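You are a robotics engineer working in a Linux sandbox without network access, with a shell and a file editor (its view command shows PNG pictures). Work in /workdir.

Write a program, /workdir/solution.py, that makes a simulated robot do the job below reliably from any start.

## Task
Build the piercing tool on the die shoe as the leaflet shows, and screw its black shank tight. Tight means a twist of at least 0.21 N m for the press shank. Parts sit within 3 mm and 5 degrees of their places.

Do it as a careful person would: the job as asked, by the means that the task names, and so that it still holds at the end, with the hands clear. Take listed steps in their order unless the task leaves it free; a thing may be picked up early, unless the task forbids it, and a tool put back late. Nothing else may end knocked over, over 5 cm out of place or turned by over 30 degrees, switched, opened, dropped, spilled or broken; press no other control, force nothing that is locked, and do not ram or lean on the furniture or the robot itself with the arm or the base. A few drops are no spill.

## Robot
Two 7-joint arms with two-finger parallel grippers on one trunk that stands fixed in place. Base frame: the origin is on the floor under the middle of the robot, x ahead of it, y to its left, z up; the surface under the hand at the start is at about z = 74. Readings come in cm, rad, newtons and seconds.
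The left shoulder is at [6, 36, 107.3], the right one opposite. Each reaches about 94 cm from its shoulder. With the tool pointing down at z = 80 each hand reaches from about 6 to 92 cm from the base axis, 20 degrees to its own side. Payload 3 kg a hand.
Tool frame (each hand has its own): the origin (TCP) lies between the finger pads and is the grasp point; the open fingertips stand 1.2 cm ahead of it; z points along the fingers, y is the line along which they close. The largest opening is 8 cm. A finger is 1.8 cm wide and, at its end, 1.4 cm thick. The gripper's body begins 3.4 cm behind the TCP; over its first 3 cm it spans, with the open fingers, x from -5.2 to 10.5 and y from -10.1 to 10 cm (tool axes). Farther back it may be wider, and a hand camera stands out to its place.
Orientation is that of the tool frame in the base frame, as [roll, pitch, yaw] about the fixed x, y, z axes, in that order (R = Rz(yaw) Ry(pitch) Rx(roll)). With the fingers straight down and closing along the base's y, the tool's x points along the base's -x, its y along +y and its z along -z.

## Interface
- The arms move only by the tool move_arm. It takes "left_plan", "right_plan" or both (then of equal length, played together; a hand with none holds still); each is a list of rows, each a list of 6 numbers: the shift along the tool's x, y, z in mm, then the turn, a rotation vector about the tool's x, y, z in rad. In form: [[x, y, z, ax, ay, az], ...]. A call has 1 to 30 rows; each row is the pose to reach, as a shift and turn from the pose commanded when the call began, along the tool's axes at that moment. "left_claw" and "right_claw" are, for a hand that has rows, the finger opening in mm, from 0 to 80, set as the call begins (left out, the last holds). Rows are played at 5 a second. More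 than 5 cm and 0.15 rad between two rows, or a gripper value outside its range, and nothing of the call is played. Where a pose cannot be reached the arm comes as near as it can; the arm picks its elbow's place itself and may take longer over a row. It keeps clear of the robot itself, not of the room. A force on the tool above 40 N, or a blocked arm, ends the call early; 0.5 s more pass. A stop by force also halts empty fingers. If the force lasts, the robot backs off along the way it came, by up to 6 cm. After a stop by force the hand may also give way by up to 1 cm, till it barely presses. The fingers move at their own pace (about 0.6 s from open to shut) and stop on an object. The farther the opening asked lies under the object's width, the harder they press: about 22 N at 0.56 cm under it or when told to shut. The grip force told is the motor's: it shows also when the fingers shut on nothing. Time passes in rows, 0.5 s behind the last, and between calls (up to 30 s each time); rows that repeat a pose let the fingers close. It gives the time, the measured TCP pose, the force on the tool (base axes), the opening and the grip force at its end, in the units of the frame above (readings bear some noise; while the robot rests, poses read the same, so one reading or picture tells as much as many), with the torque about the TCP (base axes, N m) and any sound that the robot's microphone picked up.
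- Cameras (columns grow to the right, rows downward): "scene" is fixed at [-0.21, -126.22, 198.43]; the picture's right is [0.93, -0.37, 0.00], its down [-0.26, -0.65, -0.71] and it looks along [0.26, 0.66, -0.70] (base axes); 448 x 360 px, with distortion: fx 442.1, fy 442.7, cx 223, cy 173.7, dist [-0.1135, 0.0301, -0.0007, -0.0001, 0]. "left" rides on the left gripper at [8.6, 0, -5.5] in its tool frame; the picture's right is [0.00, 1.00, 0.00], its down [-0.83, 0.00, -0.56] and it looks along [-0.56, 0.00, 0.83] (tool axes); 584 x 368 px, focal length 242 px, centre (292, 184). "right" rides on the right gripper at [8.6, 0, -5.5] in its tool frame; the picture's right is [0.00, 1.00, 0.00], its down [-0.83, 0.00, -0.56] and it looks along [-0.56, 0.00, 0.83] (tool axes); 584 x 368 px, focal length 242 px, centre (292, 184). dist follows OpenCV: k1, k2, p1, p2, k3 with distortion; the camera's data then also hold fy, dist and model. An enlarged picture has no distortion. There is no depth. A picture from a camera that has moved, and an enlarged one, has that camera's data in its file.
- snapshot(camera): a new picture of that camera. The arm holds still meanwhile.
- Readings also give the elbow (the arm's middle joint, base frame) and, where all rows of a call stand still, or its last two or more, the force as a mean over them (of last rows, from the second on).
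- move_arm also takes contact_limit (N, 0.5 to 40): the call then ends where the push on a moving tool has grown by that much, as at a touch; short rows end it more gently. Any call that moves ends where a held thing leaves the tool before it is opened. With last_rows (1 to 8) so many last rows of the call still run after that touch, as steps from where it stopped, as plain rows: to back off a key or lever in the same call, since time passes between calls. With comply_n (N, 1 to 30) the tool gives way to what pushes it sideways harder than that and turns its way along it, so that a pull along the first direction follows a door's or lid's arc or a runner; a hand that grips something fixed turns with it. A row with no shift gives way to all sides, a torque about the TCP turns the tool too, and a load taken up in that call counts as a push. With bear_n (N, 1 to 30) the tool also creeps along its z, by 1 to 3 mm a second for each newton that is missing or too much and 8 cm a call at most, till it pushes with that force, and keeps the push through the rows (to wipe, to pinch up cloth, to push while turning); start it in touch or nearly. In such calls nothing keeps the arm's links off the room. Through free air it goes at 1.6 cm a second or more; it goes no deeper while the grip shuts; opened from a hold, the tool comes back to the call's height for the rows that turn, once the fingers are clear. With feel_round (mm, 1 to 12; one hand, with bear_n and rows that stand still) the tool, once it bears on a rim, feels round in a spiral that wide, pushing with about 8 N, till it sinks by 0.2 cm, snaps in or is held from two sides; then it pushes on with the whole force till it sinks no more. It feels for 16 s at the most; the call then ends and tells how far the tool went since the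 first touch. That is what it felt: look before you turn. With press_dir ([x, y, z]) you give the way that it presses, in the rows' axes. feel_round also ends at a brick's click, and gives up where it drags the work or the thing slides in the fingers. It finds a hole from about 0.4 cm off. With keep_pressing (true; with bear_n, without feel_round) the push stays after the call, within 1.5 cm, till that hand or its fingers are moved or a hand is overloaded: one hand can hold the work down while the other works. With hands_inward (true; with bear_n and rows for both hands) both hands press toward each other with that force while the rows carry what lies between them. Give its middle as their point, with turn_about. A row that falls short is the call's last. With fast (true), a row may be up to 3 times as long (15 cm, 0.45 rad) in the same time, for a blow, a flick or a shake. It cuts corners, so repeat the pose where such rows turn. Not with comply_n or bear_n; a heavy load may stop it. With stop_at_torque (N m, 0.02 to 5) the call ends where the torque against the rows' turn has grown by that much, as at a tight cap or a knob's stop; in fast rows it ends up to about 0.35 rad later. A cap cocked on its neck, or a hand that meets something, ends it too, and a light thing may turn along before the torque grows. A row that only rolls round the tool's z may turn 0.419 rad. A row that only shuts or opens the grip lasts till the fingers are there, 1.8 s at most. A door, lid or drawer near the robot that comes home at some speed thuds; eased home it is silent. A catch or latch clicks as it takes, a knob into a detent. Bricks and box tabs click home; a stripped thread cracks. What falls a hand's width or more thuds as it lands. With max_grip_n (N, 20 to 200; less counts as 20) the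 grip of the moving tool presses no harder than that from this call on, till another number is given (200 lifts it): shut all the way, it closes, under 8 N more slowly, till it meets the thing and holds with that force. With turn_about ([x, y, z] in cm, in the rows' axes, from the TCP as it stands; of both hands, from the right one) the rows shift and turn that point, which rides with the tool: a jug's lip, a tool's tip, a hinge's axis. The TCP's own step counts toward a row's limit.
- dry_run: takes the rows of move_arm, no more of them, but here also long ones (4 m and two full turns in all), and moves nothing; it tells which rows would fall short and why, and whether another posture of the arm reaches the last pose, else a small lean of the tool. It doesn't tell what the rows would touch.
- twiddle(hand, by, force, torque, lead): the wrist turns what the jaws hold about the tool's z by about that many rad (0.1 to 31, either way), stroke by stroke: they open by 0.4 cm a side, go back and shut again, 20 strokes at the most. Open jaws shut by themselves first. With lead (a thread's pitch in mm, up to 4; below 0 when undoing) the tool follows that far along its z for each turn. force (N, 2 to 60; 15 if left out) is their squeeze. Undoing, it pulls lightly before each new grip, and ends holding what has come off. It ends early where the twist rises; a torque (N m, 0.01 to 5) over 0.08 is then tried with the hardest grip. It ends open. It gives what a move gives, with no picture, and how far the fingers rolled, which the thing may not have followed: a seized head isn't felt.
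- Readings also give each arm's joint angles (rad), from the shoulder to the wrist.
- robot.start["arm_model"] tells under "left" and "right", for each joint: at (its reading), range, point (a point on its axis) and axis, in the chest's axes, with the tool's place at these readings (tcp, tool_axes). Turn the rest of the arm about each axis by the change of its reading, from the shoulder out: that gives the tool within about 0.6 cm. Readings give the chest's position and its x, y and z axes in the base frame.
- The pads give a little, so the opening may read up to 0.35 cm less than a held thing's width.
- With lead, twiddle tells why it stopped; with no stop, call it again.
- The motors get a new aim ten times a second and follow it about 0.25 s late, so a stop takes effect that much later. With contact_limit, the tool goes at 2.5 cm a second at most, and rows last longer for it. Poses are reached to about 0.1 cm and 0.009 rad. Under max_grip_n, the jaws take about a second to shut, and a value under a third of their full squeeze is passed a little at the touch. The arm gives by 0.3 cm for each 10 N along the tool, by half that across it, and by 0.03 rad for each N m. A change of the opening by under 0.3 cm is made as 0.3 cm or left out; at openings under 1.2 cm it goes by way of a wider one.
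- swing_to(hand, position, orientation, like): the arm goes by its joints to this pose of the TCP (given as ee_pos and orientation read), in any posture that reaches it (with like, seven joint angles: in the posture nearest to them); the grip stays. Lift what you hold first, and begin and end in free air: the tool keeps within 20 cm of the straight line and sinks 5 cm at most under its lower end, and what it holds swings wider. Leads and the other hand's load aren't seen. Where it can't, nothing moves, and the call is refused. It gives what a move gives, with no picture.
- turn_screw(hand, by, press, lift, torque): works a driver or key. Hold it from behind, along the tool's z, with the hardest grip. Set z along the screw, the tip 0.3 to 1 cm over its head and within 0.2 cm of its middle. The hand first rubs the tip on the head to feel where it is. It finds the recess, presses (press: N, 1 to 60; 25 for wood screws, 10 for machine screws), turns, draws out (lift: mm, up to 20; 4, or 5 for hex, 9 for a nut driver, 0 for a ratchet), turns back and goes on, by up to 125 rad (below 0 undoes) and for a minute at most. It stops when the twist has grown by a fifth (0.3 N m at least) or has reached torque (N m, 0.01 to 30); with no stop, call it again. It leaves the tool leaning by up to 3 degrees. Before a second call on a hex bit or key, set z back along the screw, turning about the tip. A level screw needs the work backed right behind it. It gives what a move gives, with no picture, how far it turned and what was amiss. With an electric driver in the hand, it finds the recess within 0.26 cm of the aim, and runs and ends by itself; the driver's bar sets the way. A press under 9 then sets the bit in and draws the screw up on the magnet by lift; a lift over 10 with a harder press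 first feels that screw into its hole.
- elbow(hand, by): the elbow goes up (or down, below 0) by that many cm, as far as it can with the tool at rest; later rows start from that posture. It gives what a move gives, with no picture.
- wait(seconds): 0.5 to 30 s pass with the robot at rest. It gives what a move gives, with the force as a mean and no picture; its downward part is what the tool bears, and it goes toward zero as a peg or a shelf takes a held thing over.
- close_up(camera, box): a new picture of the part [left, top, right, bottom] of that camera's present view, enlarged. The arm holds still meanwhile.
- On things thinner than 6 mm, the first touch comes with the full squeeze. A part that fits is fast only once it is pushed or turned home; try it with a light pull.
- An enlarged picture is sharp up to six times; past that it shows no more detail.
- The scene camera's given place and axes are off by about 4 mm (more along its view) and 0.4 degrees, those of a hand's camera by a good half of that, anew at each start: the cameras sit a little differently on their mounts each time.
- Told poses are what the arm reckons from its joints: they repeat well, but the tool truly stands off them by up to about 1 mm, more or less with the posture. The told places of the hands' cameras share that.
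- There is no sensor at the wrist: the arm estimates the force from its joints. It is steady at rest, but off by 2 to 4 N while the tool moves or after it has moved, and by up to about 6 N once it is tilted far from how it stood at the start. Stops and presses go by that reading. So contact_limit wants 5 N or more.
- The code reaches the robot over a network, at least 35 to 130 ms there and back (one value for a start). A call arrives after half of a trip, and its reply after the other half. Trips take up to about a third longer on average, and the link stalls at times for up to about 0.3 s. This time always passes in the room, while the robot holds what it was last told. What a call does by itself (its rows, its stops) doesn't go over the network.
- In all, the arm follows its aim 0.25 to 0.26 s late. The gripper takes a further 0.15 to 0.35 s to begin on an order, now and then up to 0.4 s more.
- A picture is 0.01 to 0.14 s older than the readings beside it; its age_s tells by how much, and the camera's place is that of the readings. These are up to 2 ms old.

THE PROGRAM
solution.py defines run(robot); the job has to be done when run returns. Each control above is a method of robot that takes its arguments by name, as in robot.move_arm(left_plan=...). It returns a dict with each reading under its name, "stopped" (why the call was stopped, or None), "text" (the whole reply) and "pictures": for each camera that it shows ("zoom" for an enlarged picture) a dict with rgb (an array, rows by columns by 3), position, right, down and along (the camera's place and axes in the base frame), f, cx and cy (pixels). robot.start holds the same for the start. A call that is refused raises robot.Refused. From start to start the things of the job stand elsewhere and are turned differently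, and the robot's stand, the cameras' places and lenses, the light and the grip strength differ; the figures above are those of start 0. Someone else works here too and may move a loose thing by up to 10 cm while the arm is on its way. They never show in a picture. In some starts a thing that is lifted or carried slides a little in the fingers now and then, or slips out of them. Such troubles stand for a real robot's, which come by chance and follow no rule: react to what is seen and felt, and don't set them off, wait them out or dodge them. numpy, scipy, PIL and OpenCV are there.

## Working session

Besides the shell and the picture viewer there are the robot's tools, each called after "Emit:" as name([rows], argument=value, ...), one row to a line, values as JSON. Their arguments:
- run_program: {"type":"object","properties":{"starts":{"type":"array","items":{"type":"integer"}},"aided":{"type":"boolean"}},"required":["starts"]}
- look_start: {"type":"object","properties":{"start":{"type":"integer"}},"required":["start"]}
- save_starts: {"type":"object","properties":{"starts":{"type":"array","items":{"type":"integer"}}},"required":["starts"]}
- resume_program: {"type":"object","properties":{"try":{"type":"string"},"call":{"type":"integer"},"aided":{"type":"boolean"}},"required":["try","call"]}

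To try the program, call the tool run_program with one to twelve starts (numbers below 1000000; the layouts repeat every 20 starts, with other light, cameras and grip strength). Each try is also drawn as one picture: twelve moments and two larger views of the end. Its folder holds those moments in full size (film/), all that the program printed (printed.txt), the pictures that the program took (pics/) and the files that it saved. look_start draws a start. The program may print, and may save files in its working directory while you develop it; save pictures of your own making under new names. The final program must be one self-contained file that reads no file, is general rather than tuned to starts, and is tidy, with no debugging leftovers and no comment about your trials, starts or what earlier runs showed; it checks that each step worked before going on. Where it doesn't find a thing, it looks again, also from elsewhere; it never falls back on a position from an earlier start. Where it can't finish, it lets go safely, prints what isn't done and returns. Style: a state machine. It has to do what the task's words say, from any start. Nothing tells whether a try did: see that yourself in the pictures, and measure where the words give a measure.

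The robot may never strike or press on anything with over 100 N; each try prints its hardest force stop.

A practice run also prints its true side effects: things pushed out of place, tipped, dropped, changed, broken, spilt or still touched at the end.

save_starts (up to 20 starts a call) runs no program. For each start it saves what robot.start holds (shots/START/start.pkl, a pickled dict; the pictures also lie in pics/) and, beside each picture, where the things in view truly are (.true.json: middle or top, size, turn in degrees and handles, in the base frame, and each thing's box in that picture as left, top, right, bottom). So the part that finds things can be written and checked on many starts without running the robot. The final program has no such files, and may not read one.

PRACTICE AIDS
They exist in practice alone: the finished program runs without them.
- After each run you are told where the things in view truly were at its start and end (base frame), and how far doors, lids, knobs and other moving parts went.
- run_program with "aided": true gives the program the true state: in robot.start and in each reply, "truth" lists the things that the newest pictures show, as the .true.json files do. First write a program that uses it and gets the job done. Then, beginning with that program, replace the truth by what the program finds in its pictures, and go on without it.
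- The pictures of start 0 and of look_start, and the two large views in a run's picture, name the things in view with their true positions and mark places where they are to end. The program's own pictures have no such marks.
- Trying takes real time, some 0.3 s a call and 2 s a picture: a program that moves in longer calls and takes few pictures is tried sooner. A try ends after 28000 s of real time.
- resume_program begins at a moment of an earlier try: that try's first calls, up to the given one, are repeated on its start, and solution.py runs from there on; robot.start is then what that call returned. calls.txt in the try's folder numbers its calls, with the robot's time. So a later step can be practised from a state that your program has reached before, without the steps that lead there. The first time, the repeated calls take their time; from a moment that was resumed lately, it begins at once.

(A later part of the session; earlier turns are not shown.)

Emit:
run_program(starts=[110,111,112,113,114,115,116,117,118,119])

```text
start 110: the program ran to its end; ended at 815 s after 430 calls; force stops 0; side effects: none; picture: runs/048_start110/film.png
truly, at the start (base frame, cm): guide pillar middle [60.0, 27.9, 80.8], turned -86.0 degrees; die button middle [52.9, 19.6, 75.2], turned -91.0 degrees; bronze pillar collar middle [49.9, 11.3, 74.8], turned -168.0 degrees; red rubber spring middle [32.4, 9.7, 75.5], turned 147.0 degrees; piercing punch middle [58.9, 35.4, 77.1], turned 0.0 degrees; guide pillar middle [60.3, 23.1, 80.8], turned -86.0 degrees; die button middle [58.7, 4.0, 75.2], turned 70.0 degrees; bronze pillar collar middle [40.4, 29.7, 74.8], turned -32.0 degrees; red rubber spring middle [38.0, 19.8, 75.5], turned -141.0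 degrees; piercing punch middle [47.6, 26.3, 77.1], turned 6.0 degrees; yellow stripper plate middle [30.3, -6.1, 74.5], turned -88.0 degrees; punch plate middle [40.5, -29.3, 76.6], turned 145.0 degrees; blue top plate middle [65.3, -35.4, 74.6], turned -180.0 degrees; press shank middle [37.3, -10.1, 75.4], turned -36.0 degrees; die shoe middle [47.0, -5.0, 75.4], turned -90.0 degrees; pillar block middle [60.4, 20.7, 75.7], turned -86.0 degrees
truly, at the end (base frame, cm): guide pillar middle [46.9, -12.0, 80.8], turned -30.0 degrees; die button middle [47.0, -7.8, 76.8], turned -136.0 degrees; bronze pillar collar middle [47.0, 2.0, 77.6], turned -48.0 degrees; red rubber spring middle [47.0, 2.1, 80.9], turned -125.0 degrees; piercing punch middle [47.0, -2.2, 81.7], turned -16.0 degrees; guide pillar middle [47.0, 2.0, 80.8], turned -30.0 degrees; die button middle [46.9, -2.2, 76.8], turned -3.0 degrees; bronze pillar collar middle [47.0, -12.0, 77.6], turned 27.0 degrees; red rubber spring middle [47.0, -12.0, 80.9], turned -46.0 degrees; piercing punch middle [47.0, -7.7, 81.7], turned -10.0 degrees; yellow stripper plate middle [47.0, -5.0, 78.9], turned -90.0 degrees; punch plate middle [47.0, -5.0, 85.0], turned 89.0 degrees; blue top plate middle [47.0, -5.0, 85.5], turned -91.0 degrees; press shank middle [47.0, -5.0, 88.1], turned -63.0 degrees

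start 111: the program ran to its end; ended at 803 s after 438 calls; force stops 1, the hardest at 40 N; side effects: none; picture: runs/048_start111/film.png
truly, at the start (base frame, cm): guide pillar middle [57.3, 19.9, 80.8], turned -93.0 degrees; die button middle [33.0, -13.5, 75.2], turned -107.0 degrees; bronze pillar collar middle [54.5, -15.4, 74.8], turned 19.0 degrees; red rubber spring middle [49.3, 32.5, 75.5], turned 112.0 degrees; piercing punch middle [48.8, 15.3, 77.1], turned -155.0 degrees; guide pillar middle [57.0, 15.1, 80.8], turned -93.0 degrees; die button middle [35.5, 2.8, 75.2], turned -66.0 degrees; bronze pillar collar middle [38.7, 32.5, 74.8], turned 3.0 degrees; red rubber spring middle [35.1, 24.2, 75.5], turned -169.0 degrees; piercing punch middle [41.1, 3.3, 77.1], turned 50.0 degrees; yellow stripper plate middle [31.0, -28.9, 74.5], turned 98.0 degrees; punch plate middle [39.4, -39.8, 76.6], turned -87.0 degrees; blue top plate middle [53.0, -47.8, 74.6], turned 125.0 degrees; press shank middle [46.9, -30.9, 75.4], turned 54.0 degrees; leaflet middle [75.3, -22.8, 87.3], turned -83.0 degrees; pillar block middle [56.9, 12.7, 75.7], turned -93.0 degrees
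truly, at the end (base frame, cm): guide pillar middle [42.1, -8.0, 80.8], turned -29.0 degrees; red rubber spring middle [42.1, -8.0, 80.9], turned 158.0 degrees; piercing punch middle [42.1, -12.2, 81.7], turned -171.0 degrees; guide pillar middle [41.9, -22.0, 80.8], turned -45.0 degrees; bronze pillar collar middle [42.0, -22.0, 77.6], turned -117.0 degrees; red rubber spring middle [41.9, -22.0, 80.9], turned 83.0 degrees; yellow stripper plate middle [42.0, -15.0, 78.9], turned 89.0 degrees; punch plate middle [42.0, -15.0, 85.0], turned -91.0 degrees; blue top plate middle [42.0, -15.0, 85.5], turned -91.0 degrees; press shank middle [42.0, -15.0, 88.1], turned -36.0 degrees

start 112: the program ran to its end; ended at 967 s after 485 calls; force stops 0; side effects: none; picture: runs/048_start112/film.png
truly, at the start (base frame, cm): guide pillar middle [53.8, 16.9, 80.8], turned -92.0 degrees; die button middle [42.5, 18.3, 75.2], turned 73.0 degrees; bronze pillar collar middle [26.0, -18.0, 74.8], turned 173.0 degrees; red rubber spring middle [42.3, 2.3, 75.5], turned 162.0 degrees; piercing punch middle [60.2, 20.5, 77.1], turned -156.0 degrees; guide pillar middle [53.7, 12.1, 80.8], turned -92.0 degrees; die button middle [35.4, 2.7, 75.2], turned -93.0 degrees; bronze pillar collar middle [27.0, -1.2, 74.8], turned 10.0 degrees; red rubber spring middle [32.9, 13.9, 75.5], turned 60.0 degrees; piercing punch middle [49.2, 22.8, 77.1], turned -54.0 degrees; yellow stripper plate middle [40.6, -35.4, 74.5], turned -176.0 degrees; punch plate middle [56.7, -49.4, 76.6], turned 161.0 degrees; blue top plate middle [54.7, -14.7, 74.6], turned 75.0 degrees; press shank middle [27.1, -24.1, 75.4], turned -97.0 degrees; pillar block middle [53.6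, 9.7, 75.7], turned -92.0 degrees; leaflet middle [74.5, -20.7, 87.3], turned -82.0 degrees
truly, at the end (base frame, cm): guide pillar middle [41.9, -22.0, 80.8], turned 177.0 degrees; bronze pillar collar middle [42.0, -22.0, 77.6], turned -97.0 degrees; red rubber spring middle [41.9, -22.0, 80.9], turned 44.0 degrees; piercing punch middle [41.9, -17.8, 81.7], turned 135.0 degrees; guide pillar middle [42.1, -8.0, 80.8], turned 180.0 degrees; red rubber spring middle [42.1, -7.9, 80.9], turned -47.0 degrees; piercing punch middle [42.1, -12.2, 81.7], turned -69.0 degrees; yellow stripper plate middle [42.0, -15.0, 78.9], turned -91.0 degrees; punch plate middle [42.0, -15.0, 85.0], turned -92.0 degrees; blue top plate middle [42.0, -15.0, 85.5], turned 88.0 degrees; press shank middle [42.0, -15.0, 88.1], turned -57.0 degrees

start 113: the program ran to its end; ended at 829 s after 442 calls; force stops 0; side effects: none; picture: runs/048_start113/film.png
truly, at the start (base frame, cm): guide pillar middle [70.5, 22.2, 80.8], turned -98.0 degrees; die button middle [44.7, 28.4, 75.2], turned -89.0 degrees; bronze pillar collar middle [70.2, -0.5, 74.8], turned -35.0 degrees; red rubber spring middle [42.0, 8.2, 75.5], turned -110.0 degrees; piercing punch middle [60.4, 4.2, 77.1], turned 136.0 degrees; guide pillar middle [69.8, 17.5, 80.8], turned -98.0 degrees; die button middle [51.7, 14.8, 75.2], turned 78.0 degrees; bronze pillar collar middle [44.9, 0.2, 74.8], turned -118.0 degrees; red rubber spring middle [48.6, 20.9, 75.5], turned 63.0 degrees; piercing punch middle [73.9, -17.1, 77.1], turned -79.0 degrees; yellow stripper plate middle [43.8, -41.6, 74.5], turned 58.0 degrees; punch plate middle [54.0, -35.0, 76.6], turned -90.0 degrees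; blue top plate middle [70.2, -37.6, 74.6], turned 169.0 degrees; press shank middle [44.1, -22.4, 75.4], turned 41.0 degrees; pillar block middle [69.5, 15.1, 75.7], turned -98.0 degrees; die shoe middle [57.0, -10.0, 75.4], turned -90.0 degrees
truly, at the end (base frame, cm): guide pillar middle [57.1, -3.0, 80.8], turned -30.0 degrees; bronze pillar collar middle [57.0, -17.0, 77.6], turned -142.0 degrees; red rubber spring middle [57.1, -3.0, 80.9], turned 163.0 degrees; piercing punch middle [57.0, -12.9, 81.7], turned 89.0 degrees; guide pillar middle [56.9, -17.0, 80.8], turned -31.0 degrees; die button middle [57.0, -7.1, 76.8], turned 0.0 degrees; red rubber spring middle [56.9, -17.1, 80.9], turned -46.0 degrees; piercing punch middle [57.1, -7.3, 81.7], turned -66.0 degrees; yellow stripper plate middle [57.0, -10.0, 78.9], turned 89.0 degrees; punch plate middle [57.0, -10.1, 85.0], turned -91.0 degrees; blue top plate middle [57.0, -10.0, 85.5], turned -91.0 degrees; press shank middle [57.0, -10.1, 88.1], turned -125.0 degrees

start 114: the program ran to its end; ended at 799 s after 437 calls; force stops 0; side effects: none; picture: runs/048_start114/film.png
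truly, at the start (base frame, cm): guide pillar middle [65.6, 30.5, 80.8], turned -84.0 degrees; die button middle [56.0, 14.7, 75.2], turned -42.0 degrees; bronze pillar collar middle [43.4, -4.6, 74.8], turned -176.0 degrees; red rubber spring middle [41.4, 30.0, 75.5], turned 12.0 degrees; piercing punch middle [41.1, 12.1, 77.1], turned 165.0 degrees; guide pillar middle [66.1, 25.7, 80.8], turned -84.0 degrees; die button middle [37.2, -2.3, 75.2], turned -6.0 degrees; bronze pillar collar middle [61.1, 1.1, 74.8], turned -8.0 degrees; red rubber spring middle [51.6, 23.8, 75.5], turned 81.0 degrees; piercing punch middle [61.0, -14.9, 77.1], turned -155.0 degrees; yellow stripper plate middle [36.7, -30.2, 74.5], turned 95.0 degrees; punch plate middle [45.9, -29.9, 76.6], turned 89.0 degrees; blue top plate middle [64.4, -28.9, 74.6], turned 83.0 degrees; press shank middle [69.8, -13.6, 75.4], turned 68.0 degrees; pillar block middle [66.3, 23.3, 75.7], turned -84.0 degrees; die shoe middle [52.0, -5.0, 75.4], turned -90.0 degrees
truly, at the end (base frame, cm): guide pillar middle [51.9, -12.0, 80.8], turned -31.0 degrees; die button middle [52.0, -2.2, 76.8], turned 30.0 degrees; bronze pillar collar middle [52.0, 2.0, 77.6], turned -11.0 degrees; red rubber spring middle [51.9, -12.1, 80.9], turned 74.0 degrees; guide pillar middle [52.1, 2.0, 80.8], turned -30.0 degrees; bronze pillar collar middle [52.0, -12.0, 77.6], turned 157.0 degrees; red rubber spring middle [52.1, 2.0, 80.9], turned 136.0 degrees; piercing punch middle [51.9, -7.8, 81.7], turned 158.0 degrees; yellow stripper plate middle [52.0, -5.0, 78.9], turned 89.0 degrees; punch plate middle [52.0, -5.0, 85.0], turned 89.0 degrees; blue top plate middle [52.0, -5.0, 85.5], turned 88.0 degrees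; press shank middle [52.0, -5.0, 88.1], turned -96.0 degrees

start 115: the program ran to its end; ended at 787 s after 447 calls; force stops 1, the hardest at 40 N; side effects: none; picture: runs/048_start115/film.png
truly, at the start (base frame, cm): guide pillar middle [44.9, 37.7, 80.8], turned -87.0 degrees; die button middle [32.0, 5.8, 75.2], turned 177.0 degrees; bronze pillar collar middle [52.0, -4.1, 74.8], turned -3.0 degrees; red rubber spring middle [29.4, -0.9, 75.5], turned -95.0 degrees; piercing punch middle [66.5, 37.9, 77.1], turned 88.0 degrees; guide pillar middle [45.1, 32.9, 80.8], turned -87.0 degrees; die button middle [28.5, 26.4, 75.2], turned 141.0 degrees; bronze pillar collar middle [52.1, 12.1, 74.8], turned 64.0 degrees; red rubber spring middle [43.3, 14.3, 75.5], turned -100.0 degrees; piercing punch middle [37.3, 18.6, 77.1], turned 127.0 degrees; yellow stripper plate middle [31.7, -16.8, 74.5], turned 97.0 degrees; punch plate middle [39.0, -25.0, 76.6], turned -90.0 degrees; blue top plate middle [57.4, -18.0, 74.6], turned -85.0 degrees; press shank middle [45.7, -16.3, 75.4], turned 118.0 degrees; pillar block middle [45.3, 30.5, 75.7], turned -87.0 degrees; die shoe middle [42.0, 0.0, 75.4], turned -90.0 degrees
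truly, at the end (base frame, cm): guide pillar middle [41.9, -7.0, 80.8], turned -45.0 degrees; die button middle [42.0, -2.8, 76.8], turned -168.0 degrees; bronze pillar collar middle [42.0, -7.0, 77.6], turned 12.0 degrees; red rubber spring middle [42.1, 7.0, 80.9], turned 45.0 degrees; piercing punch middle [42.0, 2.8, 81.7], turned 56.0 degrees; guide pillar middle [42.1, 7.0, 80.8], turned -31.0 degrees; bronze pillar collar middle [42.0, 7.0, 77.6], turned 77.0 degrees; red rubber spring middle [41.9, -7.0, 80.9], turned -26.0 degrees; piercing punch middle [41.9, -2.8, 81.7], turned 126.0 degrees; yellow stripper plate middle [42.0, 0.0, 78.9], turned 89.0 degrees; punch plate middle [41.9, 0.0, 85.0], turned -91.0 degrees; blue top plate middle [42.0, 0.0, 85.5], turned -91.0 degrees; press shank middle [41.9, 0.0, 88.1], turned 69.0 degrees

start 116: the program ran to its end; ended at 802 s after 426 calls; force stops 0; side effects: none; picture: runs/048_start116/film.png
truly, at the start (base frame, cm): guide pillar middle [50.6, 15.2, 80.8], turned -90.0 degrees; die button middle [40.7, 17.1, 75.2], turned -95.0 degrees; bronze pillar collar middle [29.3, -21.6, 74.8], turned -17.0 degrees; red rubber spring middle [27.4, -9.0, 75.5], turned -155.0 degrees; piercing punch middle [66.1, 21.6, 77.1], turned 73.0 degrees; guide pillar middle [50.6, 10.4, 80.8], turned -90.0 degrees; die button middle [39.0, 6.6, 75.2], turned 54.0 degrees; bronze pillar collar middle [36.7, -0.5, 74.8], turned 47.0 degrees; red rubber spring middle [39.7, 33.0, 75.5], turned -1.0 degrees; yellow stripper plate middle [32.2, -41.6, 74.5], turned 78.0 degrees; punch plate middle [55.0, -14.3, 76.6], turned -72.0 degrees; blue top plate middle [40.6, -38.0, 74.6],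 turned -93.0 degrees; press shank middle [46.7, -31.2, 75.4], turned -91.0 degrees; pillar block middle [50.5, 8.0, 75.7], turned -90.0 degrees; leaflet middle [74.3, -12.4, 87.3], turned -92.0 degrees; die shoe middle [42.0, -15.0, 75.4], turned -90.0 degrees
truly, at the end (base frame, cm): guide pillar middle [42.0, -22.0, 80.8], turned -29.0 degrees; piercing punch middle [42.0, -17.8, 81.7], turned 56.0 degrees; guide pillar middle [42.1, -8.0, 80.8], turned -16.0 degrees; bronze pillar collar middle [42.0, -22.0, 77.6], turned 76.0 degrees; red rubber spring middle [41.9, -22.0, 80.9], turned 29.0 degrees; yellow stripper plate middle [42.0, -15.0, 78.9], turned 89.0 degrees; punch plate middle [42.1, -15.0, 85.0], turned -91.0 degrees; blue top plate middle [42.1, -14.9, 85.5], turned -91.0 degrees; press shank middle [42.1, -15.0, 88.1], turned 179.0 degrees

start 117: the program ran to its end; ended at 864 s after 445 calls; force stops 0; side effects: none; picture: runs/048_start117/film.png
truly, at the start (base frame, cm): guide pillar middle [55.7, 28.2, 80.8], turned -90.0 degrees; die button middle [36.5, -20.1, 75.2], turned -63.0 degrees; bronze pillar collar middle [27.5, 33.2, 74.8], turned -38.0 degrees; red rubber spring middle [27.4, 8.1, 75.5], turned -61.0 degrees; piercing punch middle [31.5, 24.3, 77.1], turned 9.0 degrees; guide pillar middle [55.8, 23.4, 80.8], turned -90.0 degrees; die button middle [28.8, -17.8, 75.2], turned -40.0 degrees; bronze pillar collar middle [37.3, 36.5, 74.8], turned 123.0 degrees; red rubber spring middle [30.2, 15.5, 75.5], turned -53.0 degrees; piercing punch middle [36.5, 19.5, 77.1], turned -90.0 degrees; yellow stripper plate middle [29.9, -33.8, 74.5], turned -87.0 degrees; punch plate middle [38.4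, -34.9, 76.6], turned -101.0 degrees; blue top plate middle [49.9, -32.8, 74.6], turned -73.0 degrees; press shank middle [33.8, -8.4, 75.4], turned -34.0 degrees; leaflet middle [67.6, -16.9, 87.3], turned -89.0 degrees; pillar block middle [55.8, 21.0, 75.7], turned -90.0 degrees
truly, at the end (base frame, cm): guide pillar middle [41.9, -12.0, 80.8], turned -30.0 degrees; red rubber spring middle [42.1, 2.0, 80.9], turned 44.0 degrees; guide pillar middle [42.1, 2.0, 80.8], turned -30.0 degrees; red rubber spring middle [41.9, -12.0, 80.9], turned -135.0 degrees; yellow stripper plate middle [42.0, -5.0, 78.9], turned -91.0 degrees; punch plate middle [42.0, -5.0, 85.0], turned -91.0 degrees; blue top plate middle [42.0, -5.0, 85.5], turned -92.0 degrees; press shank middle [42.0, -5.0, 88.1], turned 93.0 degrees

start 118: the program ran to its end; ended at 748 s after 407 calls; force stops 0; side effects: none; picture: runs/048_start118/film.png
truly, at the start (base frame, cm): guide pillar middle [57.2, 31.9, 80.8], turned -91.0 degrees; die button middle [27.5, 19.2, 75.2], turned -144.0 degrees; bronze pillar collar middle [54.2, -1.9, 74.8], turned 117.0 degrees; red rubber spring middle [41.8, 24.6, 75.5], turned -169.0 degrees; piercing punch middle [28.0, 26.1, 77.1], turned 90.0 degrees; guide pillar middle [57.1, 27.1, 80.8], turned -91.0 degrees; die button middle [33.3, -3.2, 75.2], turned -149.0 degrees; bronze pillar collar middle [26.4, -7.8, 74.8], turned -6.0 degrees; red rubber spring middle [41.5, 30.8, 75.5], turned 142.0 degrees; piercing punch middle [33.6, -9.7, 77.1], turned 28.0 degrees; yellow stripper plate middle [27.4, -27.1, 74.5], turned 86.0 degrees; punch plate middle [39.3, -33.1, 76.6], turned 99.0 degrees; blue top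 plate middle [50.2, -42.0, 74.6], turned 86.0 degrees; press shank middle [54.9, -20.8, 75.4], turned -119.0 degrees; leaflet middle [71.0, -10.9, 87.3], turned -91.0 degrees; pillar block middle [57.0, 24.7, 75.7], turned -91.0 degrees
truly, at the end (base frame, cm): guide pillar middle [41.8, -12.0, 80.8], turned -45.0 degrees; bronze pillar collar middle [42.0, -12.0, 77.6], turned 117.0 degrees; red rubber spring middle [42.0, 2.0, 80.9], turned -105.0 degrees; guide pillar middle [42.1, 2.0, 80.8], turned -30.0 degrees; bronze pillar collar middle [42.0, 2.0, 77.6], turned 144.0 degrees; red rubber spring middle [41.8, -12.0, 80.9], turned -164.0 degrees; yellow stripper plate middle [42.0, -5.0, 78.9], turned 89.0 degrees; punch plate middle [41.9, -5.0, 85.0], turned 88.0 degrees; blue top plate middle [42.0, -5.0, 85.5], turned 88.0 degrees; press shank middle [41.9, -5.0, 88.1], turned -103.0 degrees

start 119: the program ran to its end; ended at 879 s after 438 calls; force stops 0; side effects: none; picture: runs/048_start119/film.png
truly, at the start (base frame, cm): guide pillar middle [56.5, 33.5, 80.8], turned -92.0 degrees; die button middle [27.1, -4.2, 75.2], turned 113.0 degrees; bronze pillar collar middle [64.9, 44.0, 74.8], turned 34.0 degrees; red rubber spring middle [37.3, 12.0, 75.5], turned -120.0 degrees; piercing punch middle [51.8, 18.8, 77.1], turned -116.0 degrees; guide pillar middle [56.4, 28.7, 80.8], turned -92.0 degrees; die button middle [41.3, 31.4, 75.2], turned 99.0 degrees; bronze pillar collar middle [46.3, 15.7, 74.8], turned -109.0 degrees; red rubber spring middle [69.3, 29.6, 75.5], turned -92.0 degrees; piercing punch middle [37.9, 47.0, 77.1], turned 81.0 degrees; yellow stripper plate middle [32.7, -19.4, 74.5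], turned 99.0 degrees; punch plate middle [49.6, -34.6, 76.6], turned -93.0 degrees; blue top plate middle [60.7, -18.8, 74.6], turned -80.0 degrees; press shank middle [60.6, 9.1, 75.4], turned -131.0 degrees; leaflet middle [81.4, 3.6, 87.3], turned -98.0 degrees; pillar block middle [56.3, 26.3, 75.7], turned -92.0 degrees
truly, at the end (base frame, cm): guide pillar middle [46.9, -7.0, 80.8], turned -45.0 degrees; bronze pillar collar middle [47.0, 7.0, 77.6], turned 33.0 degrees; red rubber spring middle [46.9, -7.1, 80.9], turned -60.0 degrees; piercing punch middle [47.1, 2.8, 81.7], turned -134.0 degrees; guide pillar middle [47.1, 7.0, 80.8], turned -29.0 degrees; bronze pillar collar middle [47.0, -7.0, 77.6], turned -4.0 degrees; red rubber spring middle [47.1, 7.0, 80.9], turned -63.0 degrees; yellow stripper plate middle [47.0, 0.0, 78.9], turned 89.0 degrees; punch plate middle [47.0, 0.0, 85.0], turned -92.0 degrees; blue top plate middle [47.0, 0.0, 85.5], turned -92.0 degrees; press shank middle [47.0, 0.0, 88.1], turned -58.0 degrees
```

```bash
cd /workdir && cat sm.sh && ./sm.sh 048_start11{0,1,2,3,4,5,6,7,8,9} | cut -c1-220; grep -h "^CAL" runs/048_*/log.txt | cut -c1-200
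```

```text
#!/bin/bash
# sm.sh RUN... : one-line story of each run
for r in "$@"; do for d in /workdir/runs/$r*; do echo -n "$(basename $d): "; awk '/^STATE take/{a=$0; sub(/ #.*/,"",a); n=split(a,w," "); printf "%s%s ", substr(w[n-1],1,4), (w[n]=="seat"?"":"(" w[n] ")")} /^STATE (press|resume|unscrew|give_up|finish|drag|back_off)/{printf "<%s> ", $2} /^SETBACK/{sub(/SETBACK the /,""); printf "[%s #%s] ", $0, c} /^Traceback/{printf "CRASH "} /^ *#[0-9]+/{c=substr($1,2)} /^STATE (inspect|search)/{printf "%s ", substr($2,1,1)} END{print ""}' $d/log.txt; done; done
048_start110: i i i i butt <press> butt <press> shan(move) pill pill coll coll plat spri spri plat punc punc plat shan(stand) shan <finish> 
048_start111: i i i i butt <press> butt <press> pill pill coll coll plat spri spri <back_off> plat punc punc plat shan(move) shan(stand) shan <finish> 
048_start112: i i i i i butt <press> butt <press> plat(move) pill pill coll coll plat spri spri plat punc punc [piercing punch slipped out #370] i punc plat shan(move) shan(stand) shan <finish> 
048_start113: i i i i butt <press> butt <press> pill pill coll coll plat spri <back_off> spri plat punc punc plat shan(move) shan(stand) shan <finish> 
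048_start114: i i i i i butt <press> butt <press> pill pill coll coll plat spri spri plat punc punc plat shan(move) shan(stand) shan <finish> 
048_start115: i i i butt <press> butt <press> pill pill coll coll plat spri [red spring is not where it was #272] i spri plat punc punc plat shan(move) shan(stand) shan <finish> 
048_start116: i i i i i butt <press> butt <press> pill pill coll coll plat spri spri plat punc punc plat shan(stand) shan <finish> 
048_start117: i i i butt <press> butt <press> pill pill coll coll plat spri spri plat punc punc plat <drag> shan(move) shan(stand) shan <finish> 
048_start118: i i i butt <press> butt <press> pill pill coll coll plat spri spri <back_off> plat punc punc plat shan(stand) shan <finish> 
048_start119: i i i butt <press> butt [die button is not where it was #113] i butt <press> pill pill coll coll plat spri spri plat punc punc plat shan(move) shan(stand) shan <finish> 
CAL right True mount [ 8.56  0.   -5.42] off [ 0.06  0.08 -0.06] lens [0.08 0.18 0.26] rv[0.18 0.04 0.1 ] shoe [47.11 -5.02 74.05] rv[   0.03    0.02 -157.12]
CAL left True mount [ 8.57 -0.01 -5.45] off [0.1  0.06 0.02] lens [ 0.34 -0.11 -0.21] rv[0.04 0.17 0.08] shoe [47.11 -5.03 74.04] rv[   0.04    0.01 -157.39]
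CAL right True mount [ 8.56  0.   -5.49] off [-0.05  0.12 -0.16] lens [-0.02 -0.15 -0.27] rv[-0.03  0.17 -0.01] shoe [ 42.02 -15.03  73.98] rv[  -0.02   -0.01 -156.97]
CAL left True mount [ 8.57  0.   -5.48] off [-0.01  0.12 -0.01] lens [-0.05  0.22 -0.11] rv[-0.09  0.02 -0.05] shoe [ 42.01 -15.01  73.97] rv[  -0.04   -0.03 -157.05]
CAL right True mount [ 8.58 -0.   -5.46] off [-0.06  0.07 -0.09] lens [ 0.17 -0.11 -0.19] rv[ 0.02 -0.36 -0.16] shoe [ 41.96 -14.99  73.98] rv[   0.01    0.03 -157.33]
CAL left True mount [ 8.56  0.01 -5.52] off [-0.08  0.07 -0.05] lens [0.05 0.14 0.29] rv[ 0.11  0.03 -0.  ] shoe [ 41.99 -15.05  74.15] rv[  -0.01    0.01 -156.69]
CAL right True mount [ 8.58  0.01 -5.5 ] off [-0.1  -0.08 -0.18] lens [-0.1   0.23  0.06] rv[-0.26  0.19  0.03] shoe [ 57.05 -10.    74.03] rv[  -0.01   -0.01 -157.31]
CAL left True mount [ 8.56 -0.01 -5.43] off [-0.13 -0.01  0.04] lens [ 0.17 -0.05  0.32] rv[ 0.04 -0.01 -0.12] shoe [57.01 -9.99 74.03] rv[   0.      0.   -157.56]
CAL right True mount [ 8.55 -0.   -5.43] off [-0.07  0.08 -0.1 ] lens [ 0.07 -0.13 -0.04] rv[-0.05  0.2  -0.06] shoe [52.   -5.07 74.  ] rv[  -0.02   -0.01 -157.06]
CAL left True mount [ 8.58 -0.01 -5.44] off [-0.    0.11  0.03] lens [ 0.24  0.09 -0.12] rv[-0.13  0.02 -0.27] shoe [52.05 -4.95 73.99] rv[   0.      0.01 -157.06]
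CAL right True mount [ 8.56  0.01 -5.44] off [-0.09  0.08 -0.1 ] lens [-0.08  0.09 -0.47] rv[-0.08 -0.09 -0.18] shoe [42.01  0.07 73.96] rv[   0.02    0.03 -157.24]
CAL left True mount [ 8.57  0.   -5.47] off [-0.05  0.13  0.  ] lens [-0.09 -0.02  0.08] rv[-0.25  0.03 -0.04] shoe [41.99  0.02 73.98] rv[   0.04    0.05 -157.37]
CAL right True mount [ 8.56  0.01 -5.46] off [-0.   -0.12 -0.11] lens [-0.2   0.02 -0.25] rv[-0.05  0.09  0.06] shoe [ 42.02 -14.96  73.99] rv[  -0.01   -0.02 -156.98]
CAL left True mount [ 8.56  0.   -5.46] off [-0.04 -0.1   0.02] lens [ 0.06 -0.13 -0.08] rv[ 0.21 -0.06 -0.21] shoe [ 41.96 -15.04  74.02] rv[  -0.01   -0.01 -157.39]
CAL right True mount [ 8.57 -0.01 -5.44] off [ 0.04  0.11 -0.11] lens [-0.04 -0.    0.22] rv[0.14 0.01 0.05] shoe [41.99 -5.03 74.  ] rv[  -0.     -0.   -157.29]
CAL left True mount [ 8.56 -0.02 -5.46] off [0.06 0.1  0.02] lens [-0.2   0.2   0.24] rv[-0.22  0.19  0.12] shoe [42.   -5.02 74.05] rv[  -0.01   -0.   -157.2 ]
CAL right True mount [ 8.59  0.01 -5.45] off [-0.05 -0.06 -0.11] lens [ 0.03  0.07 -0.02] rv[-0.13  0.08 -0.1 ] shoe [41.99 -5.   73.99] rv[   0.01    0.02 -157.11]
CAL left True mount [ 8.55  0.01 -5.43] off [-0.12 -0.04  0.03] lens [-0.    0.12 -0.34] rv[-0.16 -0.17 -0.03] shoe [41.94 -4.97 73.9 ] rv[   0.03    0.04 -156.79]
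CAL right True mount [ 8.58 -0.   -5.51] off [ 0.07  0.05 -0.14] lens [ 0.03 -0.27 -0.07] rv[-0.2   0.27  0.15] shoe [47.03 -0.01 74.04] rv[  -0.03   -0.03 -156.82]
CAL left True mount [ 8.57 -0.01 -5.48] off [ 0.09  0.01 -0.01] lens [-0.15  0.13  0.07] rv[-0.05 -0.18 -0.02] shoe [47.04  0.01 74.07] rv[  -0.03   -0.02 -157.13]
```

```bash
cd /workdir && for s in 111 115; do echo == $s; grep -n -i -B6 -A6 "overload\|force on the tool\|stopped\|blocked" runs/048_start$s/log.txt | cut -c1-300 | head -40; done; grep -h twiddle runs/048_*/log.txt | cut -c1-420 | head -8
```

```text
== 111
70-    #97 181s  r  p[ 41.99 -12.24  81.44] a[ 0.01 -0.4   0.06] F[-0.2  0.2 -0.4] T[-0.03 -0.07  0.11] o2.3 g35.1 el136
71-STATE line_up die button seat #97 real 311 cpu 57
72-  GRIP [-0.08  0.02  2.68] was [-0.02 -0.    2.68] turn [ 0.13 -0.19 -0.01]
73-    #99 182s  r  p[ 41.97 -12.19  80.59] a[ 0.   -0.4   0.16] F[-1.2 -0.5 -0.2] T[ 0.09 -0.1   0.14] o2.3 g34.7 el136
74-    #100 183s  r  p[ 41.96 -12.23  79.89] a[ 0.   -0.4   0.16] F[ 0.5 -0.3 -0.6] T[ 0.1  -0.04  0.11] o2.3 g35.0 el135
75-STATE insert die button seat #100 real 314 cpu 58
76:    #101 185s  r {'contact_limit': 8} p[ 41.99 -12.23  78.86] a[ 0.   -0.2  -0.06] F[ 1.  -0.4 -4.4] T[ 0.07 -0.13  0.04] o2.3 g34.7 el135 stopped in row 8 (right hand): contact
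77-    #102 186s  r {'right_claw': 30.999999999999996} p[ 41.96 -12.32  78.96] a[ 0.   -0.2  -0.06] F[ 1.2 -0.3  0.3] T[-0.07  0.02  0.02] o3.08 g0.1 el135
78-    #103 188s  r  p[ 41.94 -12.35  91.56] a[ 0.   -0.2  -0.06] F[-1.4 -1.  -0.9] T[ 0.02 -0.28  0.13] o3.08 g0.0 el139
79-STATE press die button seat #103 real 318 cpu 58
80-    #104 190s  r {'right_claw': 0.0} p[ 41.95 -12.34  91.56] a[ 0.   -0.2  -0.06] F[-1.3 -0.9 -1. ] T[ 0.01 -0.27  0.14] o0.0 g27.3 el139
81-    #105 191s  r  p[ 41.94 -12.27  80.71] a[0.   0.7  0.36] F[-0.5 -0.2  0.2] T[ 0.07 -0.09  0.07] o0.0 g27.0 el136
82-    #106 194s  r  p[ 42.02 -12.22  79.85] a[0.   0.5  0.36] F[-1.4 -1.3  9.4] T[-0.04  0.02  0.19] o0.0 g26.6 el135
--
106-    #127 218s  r  p[ 42.04 -17.81  81.44] a[0.78 0.   0.56] F[-0.2 -0.1 -1.7] T[ 0.1  -0.06  0.05] o2.32 g34.9 el137
107-STATE line_up die button seat #127 real 360 cpu 58
108-  GRIP [-0.27  0.    2.84] was [0.02 0.   2.66] turn [ 0.1  -2.06 -0.  ]
109-    #129 219s  r  p[ 41.86 -18.01  80.67] a[ 0.79  1.9  -0.16] F[-0.2 -0.2 -0.9] T[ 0.07 -0.11  0.13] o2.32 g35.3 el137
110-    #130 220s  r  p[ 41.85 -18.    80.03] a[ 0.79  1.8  -0.16] F[-0.1  0.4 -0.2] T[-0.02 -0.14  0.19] o2.32 g35.2 el136
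111-STATE insert die button seat #130 real 363 cpu 59
112:    #131 222s  r {'contact_limit': 8} p[ 42.   -17.84  79.23] a[ 0.79  1.6  -0.16] F[0.4 1.9 0.9] T[ 0.15 -0.24  0.03] o2.32 g35.4 el136 stopped in row 7 (right hand): contact
113:    #132 227s  r {'bear_n': 14, 'feel_round': 2} p[ 42.12 -17.78  78.73] a[0.79 3.   0.86] F[-0.8  0.6 -0.8] T[ 0.26 -0.28  0.14] o2.32 g35.1 el136 the right tool went since the first touch: [0.11, 0.06, -0.47] stopped in row 2 (right hand): it sank and bears again, or is held from two sides; th
114-    #133 229s  r {'right_claw': 30.999999999999996} p[ 42.12 -17.78  78.73] a[0.79 3.   0.86] F[-0.9  0.   0.1] T[ 0.17 -0.22  0.18] o3.14 g0.0 el136
115-    #134 231s  r  p[ 42.17 -17.7   91.55] a[0.79 3.   0.86] F[ 0.3 -0.4 -0.4] T[ 0.2  -0.03  0.  ] o3.14 g0.0 el140
116-STATE press die button seat #134 real 378 cpu 59
117-    #135 232s  r {'right_claw': 0.0} p[ 42.19 -17.71  91.5 ] a[0.79 3.   0.86] F[ 0.2 -0.9  0. ] T[ 0.18 -0.07  0.04] o0.0 g25.2 el140
118-    #136 234s  r  p[ 42.06 -17.9   80.66] a[ 0.79  0.4  -0.36] F[-1.6 -1.  -0.2] T[ 0.15 -0.15  0.1 ] o0.0 g25.3 el137
119-    #137 236s  r  p[ 42.03 -17.8   79.73] a[ 0.79  0.4  -0.16] F[-1.9 -2.2  8.3] T[0.13 0.15 0.11] o0.0 g25.4 el136
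--
297-    #286 472s  r  p[ 41.96 -22.05  91.32] a[ 0.   -0.2   0.16] F[-0.8 -0.5 -0.5] T[-0.1  -0.09  0.02] o2.91 g18.3 el140
298-STATE line_up red spring seat #286 real 657 cpu 73
299-  GRIP [-0.31  0.03  2.55] was [0.02 0.   2.43] turn [ 0.02 -1.51 -0.02]
300-    #288 473s  r  p[ 41.65 -22.04  90.57] a[ 0.    1.4  -0.16] F[-1.1  0.5  0.6] T[-0.11 -0.21  0.05] o2.91 g18.2 el140
301-    #289 474s  r  p[ 41.67 -22.11  89.89] a[ 0.    1.6  -0.16] F[-0.9 -1.  -0.7] T[ 0.06 -0.2   0.01] o2.91 g18.2 el140
302-STATE insert red spring seat #289 real 661 cpu 74
303:    #290 475s  r {'contact_limit': 12} p[ 41.72 -22.07  88.97] a[0.   1.2  0.04] F[ 0.3 -1.1 -0.2] T[ 0.03 -0.02  0.02] o3.14 g24.0 el140 stopped in row 5 (right hand): contact
304-STATE back_off red spring seat #290 real 666 cpu 74
305-    #291 477s  r  p[ 41.65 -22.12  91.6 ] a[0.   1.2  0.04] F[ 0.8 -0.4 -1.7] T[ 0.13  0.07 -0.06] o3.19 g22.2 el140
306-STATE line_up red spring seat #291 real 668 cpu 74
307-  GRIP [-0.07  0.03  2.41] was [-0.31  0.03  2.55] turn [-0.15  0.78 -0.  ]
== 115
63-    #89 160s  r  p[42.02  2.83 81.35] a[ 0.   -0.2  -0.16] F[ 0.1 -0.9 -0.7] T[ 0.05  0.25 -0.12] o2.31 g28.4 el133
64-STATE line_up die button seat #89 real 297 cpu 49
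65-  GRIP [-0.04 -0.    2.61] was [-0.02 -0.    2.62] turn [-0.15  0.01  0.  ]
66-    #91 161s  r  p[41.95  2.92 80.47] a[ 0.   -0.2  -0.06] F[ 0.1 -0.7 -1.3] T[0.07 0.12 0.13] o2.31 g29.5 el133
67-    #92 162s  r  p[41.96  2.92 79.81] a[-0.01 -0.3   0.04] F[ 1.4 -1.3 -0.4] T[-0.05  0.15 -0.07] o2.31 g28.7 el132
68-STATE insert die button seat #92 real 300 cpu 50
69:    #93 164s  r {'contact_limit': 8} p[41.99  2.87 78.89] a[-0.01 -0.3   0.04] F[ 1.1  0.9 -1.2] T[-0.16  0.18 -0.12] o2.31 g28.7 el132 stopped in row 8 (right hand): contact
70-    #94 166s  r {'right_claw': 30.999999999999996} p[42.    2.87 78.89] a[-0.01 -0.3   0.04] F[0.3 0.5 0. ] T[-0.11  0.14 -0.14] o3.11 g0.1 el132
71-    #95 168s  r  p[41.98  2.86 91.55] a[-0.01 -0.3   0.04] F[ 1.1 -0.1 -2.8] T[-0.04  0.14  0.16] o3.11 g0.1 el137
72-STATE press die button seat #95 real 305 cpu 50
73-    #96 169s  r {'right_claw': 0.0} p[41.98  2.86 91.55] a[-0.01 -0.3   0.04] F[ 1.3  0.  -2.9] T[-0.04  0.17  0.15] o0.0 g22.4 el137
74-    #97 171s  r  p[41.96  2.86 80.64] a[-0.01  0.   -0.36] F[-0.8 -0.1 -1.9] T[-0.09  0.1  -0.02] o0.0 g21.8 el133
75-    #98 173s  r  p[41.97  2.86 79.84] a[-0.01  0.   -0.56] F[-3.  -2.5  7.8] T[-0.2  -0.18  0.14] o0.0 g21.9 el132
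--
106-    #126 207s  r  p[42.03 -2.71 81.42] a[0.79 0.   0.36] F[-1.1  0.6  0.2] T[-0.01 -0.11  0.05] o2.35 g28.8 el134
107-STATE line_up die button seat #126 real 376 cpu 51
108-  GRIP [-0.03 -0.    2.63] was [ 0.   -0.    2.66] turn [0.06 0.09 0.  ]
109-    #128 208s  r  p[42.   -2.74 80.51] a[ 0.79 -0.2   0.36] F[-0.5  1.5 -0.5] T[-0.36  0.01 -0.04] o2.35 g28.9 el134
110-    #129 209s  r  p[42.02 -2.74 79.8 ] a[0.79 0.   0.36] F[-0.6  0.2 -0.6] T[-0.15 -0.02  0.14] o2.35 g29.2 el134
111-STATE insert die button seat #129 real 379 cpu 51
112:    #130 211s  r {'contact_limit': 8} p[42.03 -2.73 79.08] a[ 0.79 -0.2   0.36] F[-2.1  0.  -1.1] T[-0.12 -0.17 -0.02] o2.35 g29.2 el133 stopped in row 6 (right hand): contact
113:    #131 221s  r {'bear_n': 14, 'feel_round': 2} p[42.   -2.76 78.48] a[0.8  0.   0.86] F[-1.2  0.7  0.4] T[-0.12 -0.15  0.3 ] o2.33 g28.9 el133 the right tool went since the first touch: [-0.02, -0.05, -0.61] stopped in row 2 (right hand): it sank and bears again, or is held from two sides; the
114-    #132 222s  r {'right_claw': 30.999999999999996} p[42.   -2.77 78.47] a[0.8  0.   0.86] F[-1.5  0.5 -1. ] T[-0.14 -0.22  0.22] o3.13 g0.1 el133
115-    #133 224s  r  p[41.96 -2.82 91.49] a[ 0.8  -0.2   0.66] F[0.1 0.7 0.1] T[-0.09 -0.04 -0.02] o3.13 g0.1 el138
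116-STATE press die button seat #133 real 404 cpu 51
117-    #134 225s  r {'right_claw': 0.0} p[41.96 -2.81 91.47] a[0.8  0.   0.86] F[0.2 0.7 0.2] T[-0.1  -0.05 -0.03] o0.0 g20.5 el138
118-    #135 227s  r  p[42.07 -2.77 80.67] a[ 0.8  -0.3  -0.06] F[-0.7  0.5 -2.3] T[-0.05  0.03  0.05] o0.0 g21.0 el134
119-    #136 230s  r  p[42.05 -2.76 79.6 ] a[ 0.8  -0.5  -0.06] F[-1.5 -1.5  3.6] T[-0.03 -0.03  0.05] o0.0 g20.7 el134
--
447-    #410 604s  l  p[58.18 13.23 78.75] a[ -1.17 -56.2    0.26] F[-0.1  2.2  2.3] T[ 0.16 -0.11 -0.22] o3.71 g0.1 el127
448-    #411 606s  l {'contact_limit': 12} p[58.17 13.25 75.75] a[ -1.17 -56.2    0.26] F[-0.9  2.8  1.7] T[ 0.15 -0.36 -0.06] o3.71 g0.1 el124
449-    #412 607s  l {'left_claw': 0.0, 'max_grip_n': 200} p[58.18 13.27 75.75] a[ -1.17 -56.     0.16] F[-0.4  3.2  1.7] T[ 0.16 -0.33 -0.02] o2.43 g28.9 el124
450-    #413 609s  l  p[58.14 13.28 79.17] a[ -1.17 -56.     0.16] F[-0.5  1.5 -1.2] T[ 0.08 -0.07 -0.14] o2.43 g28.5 el127
451-STATE put_down press shank stand #413 real 923 cpu 83
452-    #415 622s  l  p[58.99 30.31 78.37] a[  0.38 108.2   -0.36] F[-1.  -0.6 -4.6] T[ 0.17  0.18 -0.07] o2.43 g29.0 el115
453:    #416 624s  l {'contact_limit': 8} p[58.94 30.31 77.18] a[  0.39 108.2   -0.36] F[-3.  -0.7 -2.5] T[ 0.21 -0.02 -0.01] o2.43 g29.5 el114 stopped in row 6 (left hand): contact
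454-    #417 625s  l {'left_claw': 32.0} p[58.93 30.31 77.18] a[  0.39 108.2   -0.16] F[-2.8 -0.5 -2.5] T[ 0.18 -0.03 -0.01] o3.23 g0.1 el114
455-    #418 627s  l  p[60.59 30.89 91.47] a[  0.39 108.2   -0.16] F[-1.3  0.2 -4.3] T[0.15 0.28 0.13] o3.23 g0.0 el120
456-STATE next_step press shank stand #418 real 949 cpu 91
457-STATE approach press shank seat #419 real 950 cpu 91
    #423 748s twiddle r {'hand': 'right', 'by': 31, 'force': 22, 'torque': 0.3, 'lead': 1.5} p[47.   -4.96 89.56] a[-1.06 -0.4   0.36] F[ 0.2 -0.7 -1.3] T[ 0.31  0.09 -0.02] o3.88 g0.1 el137 fingers rolled: 16.755 strokes: 6
    #424 796s twiddle r {'hand': 'right', 'by': 31, 'force': 22, 'torque': 0.3, 'lead': 1.5} p[46.96 -5.04 89.48] a[ 0.64 -0.4  -0.04] F[-0.8  0.1  0. ] T[ 0.18 -0.17 -0.05] o3.95 g0.0 el137 fingers rolled: 8.692 strokes: 5 stopped: the twist at the wrist rose to the torque asked for
    #425 808s twiddle r {'hand': 'right', 'by': 31, 'force': 22, 'torque': 0.3, 'lead': 1.5} p[46.97 -5.02 89.47] a[ 0.53 -0.3  -0.06] F[0.3 0.5 0.4] T[ 0.   -0.08  0.08] o3.88 g0.0 el137 fingers rolled: 0.017 strokes: 2 stopped: the twist at the wrist rose to the torque asked for
    #430 735s twiddle r {'hand': 'right', 'by': 31, 'force': 22, 'torque': 0.3, 'lead': 1.5} p[ 41.92 -15.09  89.6 ] a[-1.06 -0.5   0.16] F[ 1.4 -0.3  1.5] T[0.04 0.02 0.06] o3.89 g0.0 el139 fingers rolled: 16.755 strokes: 6
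    #431 782s twiddle r {'hand': 'right', 'by': 31, 'force': 22, 'torque': 0.3, 'lead': 1.5} p[ 41.94 -15.04  89.43] a[ 0.38 -0.7   0.16] F[-1.   0.   0.4] T[ 0.16 -0.24  0.02] o3.95 g0.1 el139 fingers rolled: 8.744 strokes: 5 stopped: the twist at the wrist rose to the torque asked for
    #432 784s twiddle r {'hand': 'right', 'by': 31, 'force': 22, 'torque': 0.3, 'lead': 1.5} p[ 41.93 -15.06  89.45] a[ 0.38 -0.7  -0.06] F[-1.5 -0.8  0.3] T[ 0.07 -0.18  0.02] o2.44 g10.9 el139 stopped: the force on the tool passed its limit at 40 N (the readings are from after the stop); the commanded pose is now the measured one fingers rolled: 0.0 strokes: 0
    #433 796s twiddle r {'hand': 'right', 'by': 31, 'force': 22, 'torque': 0.3, 'lead': 1.5} p[ 41.98 -15.06  89.45] a[ 0.29 -0.9   0.06] F[ 0.4 -0.9  0.5] T[ 0.11  0.04 -0.08] o3.86 g0.1 el139 fingers rolled: 0.017 strokes: 2 stopped: the twist at the wrist rose to the torque asked for
    #478 898s twiddle r {'hand': 'right', 'by': 31, 'force': 22, 'torque': 0.3, 'lead': 1.5} p[ 41.79 -14.97  89.54] a[-1.06  1.6   0.16] F[ 1.5 -0.8 -0.1] T[0.04 0.08 0.06] o3.9 g0.0 el139 fingers rolled: 16.755 strokes: 6
```

```bash
cd /workdir && grep -H "passed its limit" runs/04[0-8]_*/log.txt | cut -c1-330; grep -h twiddle runs/048_start115/log.txt | cut -c1-300; grep -h -B3 -A8 "STATE set_on" runs/048_start111/log.txt runs/048_start115/log.txt | cut -c1-200
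```

```text
runs/046_start89/log.txt:    #557 1198s twiddle r {'hand': 'right', 'by': 31, 'force': 22, 'torque': 0.3, 'lead': 1.5} p[61.97 -5.05 89.44] a[-0.   -0.5  -0.16] F[-0.7 -0.7 -1.5] T[ 0.09  0.03 -0.04] o2.45 g7.3 el131 stopped: the force on the tool passed its limit at 40 N (the readings are from after the stop); the commanded pos
runs/048_start111/log.txt:    #432 784s twiddle r {'hand': 'right', 'by': 31, 'force': 22, 'torque': 0.3, 'lead': 1.5} p[ 41.93 -15.06  89.45] a[ 0.38 -0.7  -0.06] F[-1.5 -0.8  0.3] T[ 0.07 -0.18  0.02] o2.44 g10.9 el139 stopped: the force on the tool passed its limit at 40 N (the readings are from after the stop); the commanded
runs/048_start115/log.txt:    #438 746s twiddle l {'hand': 'left', 'by': 31, 'force': 22, 'torque': 0.3, 'lead': 1.5} p[42.    0.04 89.4 ] a[-2.77  0.7  -0.06] F[-1.4  1.5  0.3] T[ 0.01 -0.22 -0.12] o2.47 g18.7 el137 stopped: the force on the tool passed its limit at 40 N (the readings are from after the stop); the commanded pos
    #437 715s twiddle l {'hand': 'left', 'by': 31, 'force': 22, 'torque': 0.3, 'lead': 1.5} p[42.   -0.05 89.47] a[ 2.09  1.2  -0.66] F[-2.  -0.5 -0.1] T[ 0.21 -0.49 -0.09] o3.88 g0.0 el137 fingers rolled: 19.897 strokes: 7
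    #438 746s twiddle l {'hand': 'left', 'by': 31, 'force': 22, 'torque': 0.3, 'lead': 1.5} p[42.    0.04 89.4 ] a[-2.77  0.7  -0.06] F[-1.4  1.5  0.3] T[ 0.01 -0.22 -0.12] o2.47 g18.7 el137 stopped: the force on the tool passed its limit at 40 N (the readings are from after the stop); the commanded
    #439 759s twiddle l {'hand': 'left', 'by': 31, 'force': 22, 'torque': 0.3, 'lead': 1.5} p[42.03  0.04 89.41] a[-2.98  0.5  -0.16] F[-0.8  0.4  0.2] T[ 0.28 -0.16 -0.1 ] o3.84 g0.1 el137 fingers rolled: 0.035 strokes: 2 stopped: the twist at the wrist rose to the torque asked for
    #440 774s twiddle l {'hand': 'left', 'by': 31, 'force': 22, 'torque': 0.3, 'lead': 1.5} p[42.01 -0.04 89.43] a[2.55 1.   0.04] F[-2.1  0.7  0.4] T[ 0.06 -0.2   0.03] o3.84 g0.0 el137 fingers rolled: 0.681 strokes: 2 stopped: the twist at the wrist rose to the torque asked for
  GRIP [-0.13  0.03  3.33] was [0.02 0.   3.26] turn [-0.08 -0.6  -0.  ]
    #425 666s  r  p[ 41.98 -15.16  92.07] a[0.   0.   0.16] F[-0.1  0.7 -1.3] T[ 0.   -0.05  0.19] o2.49 g35.2 el140
    #426 667s  r  p[ 42.01 -15.06  91.28] a[0.   0.7  0.56] F[-0.3  0.7 -1.6] T[ 0.05 -0.11  0.15] o2.49 g35.1 el140
STATE set_on press shank seat #426 real 914 cpu 93
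    #427 670s  r {'contact_limit': 7} p[ 41.96 -15.1   89.92] a[ 0.    0.9  -0.36] F[-0.7  0.2 -0.1] T[ 0.   -0.21  0.15] o2.49 g35.4 el139 stopped in row 11 (right hand): contact
STATE screw press shank seat #427 real 925 cpu 93
    #428 671s  r {'right_claw': 37.0} p[ 41.96 -15.1   89.92] a[ 0.    0.9  -0.36] F[-0.7  0.3  0.5] T[ 0.01 -0.16  0.15] o3.7 g0.1 el139
    #429 672s  r {'contact_limit': 12} p[ 42.1  -15.03  89.93] a[ 0.   -0.3   0.16] F[-0.6 -0.6  0.7] T[ 0.09 -0.17  0.11] o3.7 g0.0 el139
    #430 735s twiddle r {'hand': 'right', 'by': 31, 'force': 22, 'torque': 0.3, 'lead': 1.5} p[ 41.92 -15.09  89.6 ] a[-1.06 -0.5   0.16] F[ 1.4 -0.3  1.5] T[0.04 0.02 0.06] o3.89 g0.0 el139 fingers r
    #431 782s twiddle r {'hand': 'right', 'by': 31, 'force': 22, 'torque': 0.3, 'lead': 1.5} p[ 41.94 -15.04  89.43] a[ 0.38 -0.7   0.16] F[-1.   0.   0.4] T[ 0.16 -0.24  0.02] o3.95 g0.1 el139 finger
    #432 784s twiddle r {'hand': 'right', 'by': 31, 'force': 22, 'torque': 0.3, 'lead': 1.5} p[ 41.93 -15.06  89.45] a[ 0.38 -0.7  -0.06] F[-1.5 -0.8  0.3] T[ 0.07 -0.18  0.02] o2.44 g10.9 el139 stopp
    #433 796s twiddle r {'hand': 'right', 'by': 31, 'force': 22, 'torque': 0.3, 'lead': 1.5} p[ 41.98 -15.06  89.45] a[ 0.29 -0.9   0.06] F[ 0.4 -0.9  0.5] T[ 0.11  0.04 -0.08] o3.86 g0.1 el139 finger
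--
  GRIP [-0.12  0.01  3.3 ] was [-0.02  0.    3.28] turn [ 0.01 -0.32 -0.  ]
    #432 645s  l  p[42.04  0.04 92.05] a[ 0.    0.5  -0.36] F[-0.2  0.3 -0.1] T[ 0.03 -0.35 -0.03] o2.48 g29.2 el138
    #433 646s  l  p[42.04 -0.03 91.27] a[ 0.    0.5  -0.46] F[-1.1  0.6 -0.8] T[ 0.14 -0.18 -0.02] o2.48 g29.4 el138
STATE set_on press shank seat #433 real 966 cpu 92
    #434 648s  l {'contact_limit': 7} p[41.99  0.08 89.91] a[0.   0.2  0.16] F[1.1 1.2 0.9] T[-0.14 -0.1   0.11] o2.48 g28.8 el137 stopped in row 12 (left hand): contact
STATE screw press shank seat #434 real 976 cpu 92
    #435 650s  l {'left_claw': 37.0} p[41.95 -0.03 89.91] a[-0.01  0.4   0.16] F[1.  1.5 0.7] T[-0.22 -0.08 -0.04] o3.69 g0.2 el137
    #436 651s  l {'contact_limit': 12} p[42.06 -0.07 89.91] a[-0.01  0.4   0.16] F[0.6 1.9 0.3] T[-0.32 -0.08 -0.04] o3.69 g0.1 el137
    #437 715s twiddle l {'hand': 'left', 'by': 31, 'force': 22, 'torque': 0.3, 'lead': 1.5} p[42.   -0.05 89.47] a[ 2.09  1.2  -0.66] F[-2.  -0.5 -0.1] T[ 0.21 -0.49 -0.09] o3.88 g0.0 el137 fingers ro
    #438 746s twiddle l {'hand': 'left', 'by': 31, 'force': 22, 'torque': 0.3, 'lead': 1.5} p[42.    0.04 89.4 ] a[-2.77  0.7  -0.06] F[-1.4  1.5  0.3] T[ 0.01 -0.22 -0.12] o2.47 g18.7 el137 stopped: 
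    #439 759s twiddle l {'hand': 'left', 'by': 31, 'force': 22, 'torque': 0.3, 'lead': 1.5} p[42.03  0.04 89.41] a[-2.98  0.5  -0.16] F[-0.8  0.4  0.2] T[ 0.28 -0.16 -0.1 ] o3.84 g0.1 el137 fingers ro
    #440 774s twiddle l {'hand': 'left', 'by': 31, 'force': 22, 'torque': 0.3, 'lead': 1.5} p[42.01 -0.04 89.43] a[2.55 1.   0.04] F[-2.1  0.7  0.4] T[ 0.06 -0.2   0.03] o3.84 g0.0 el137 fingers rolle
```

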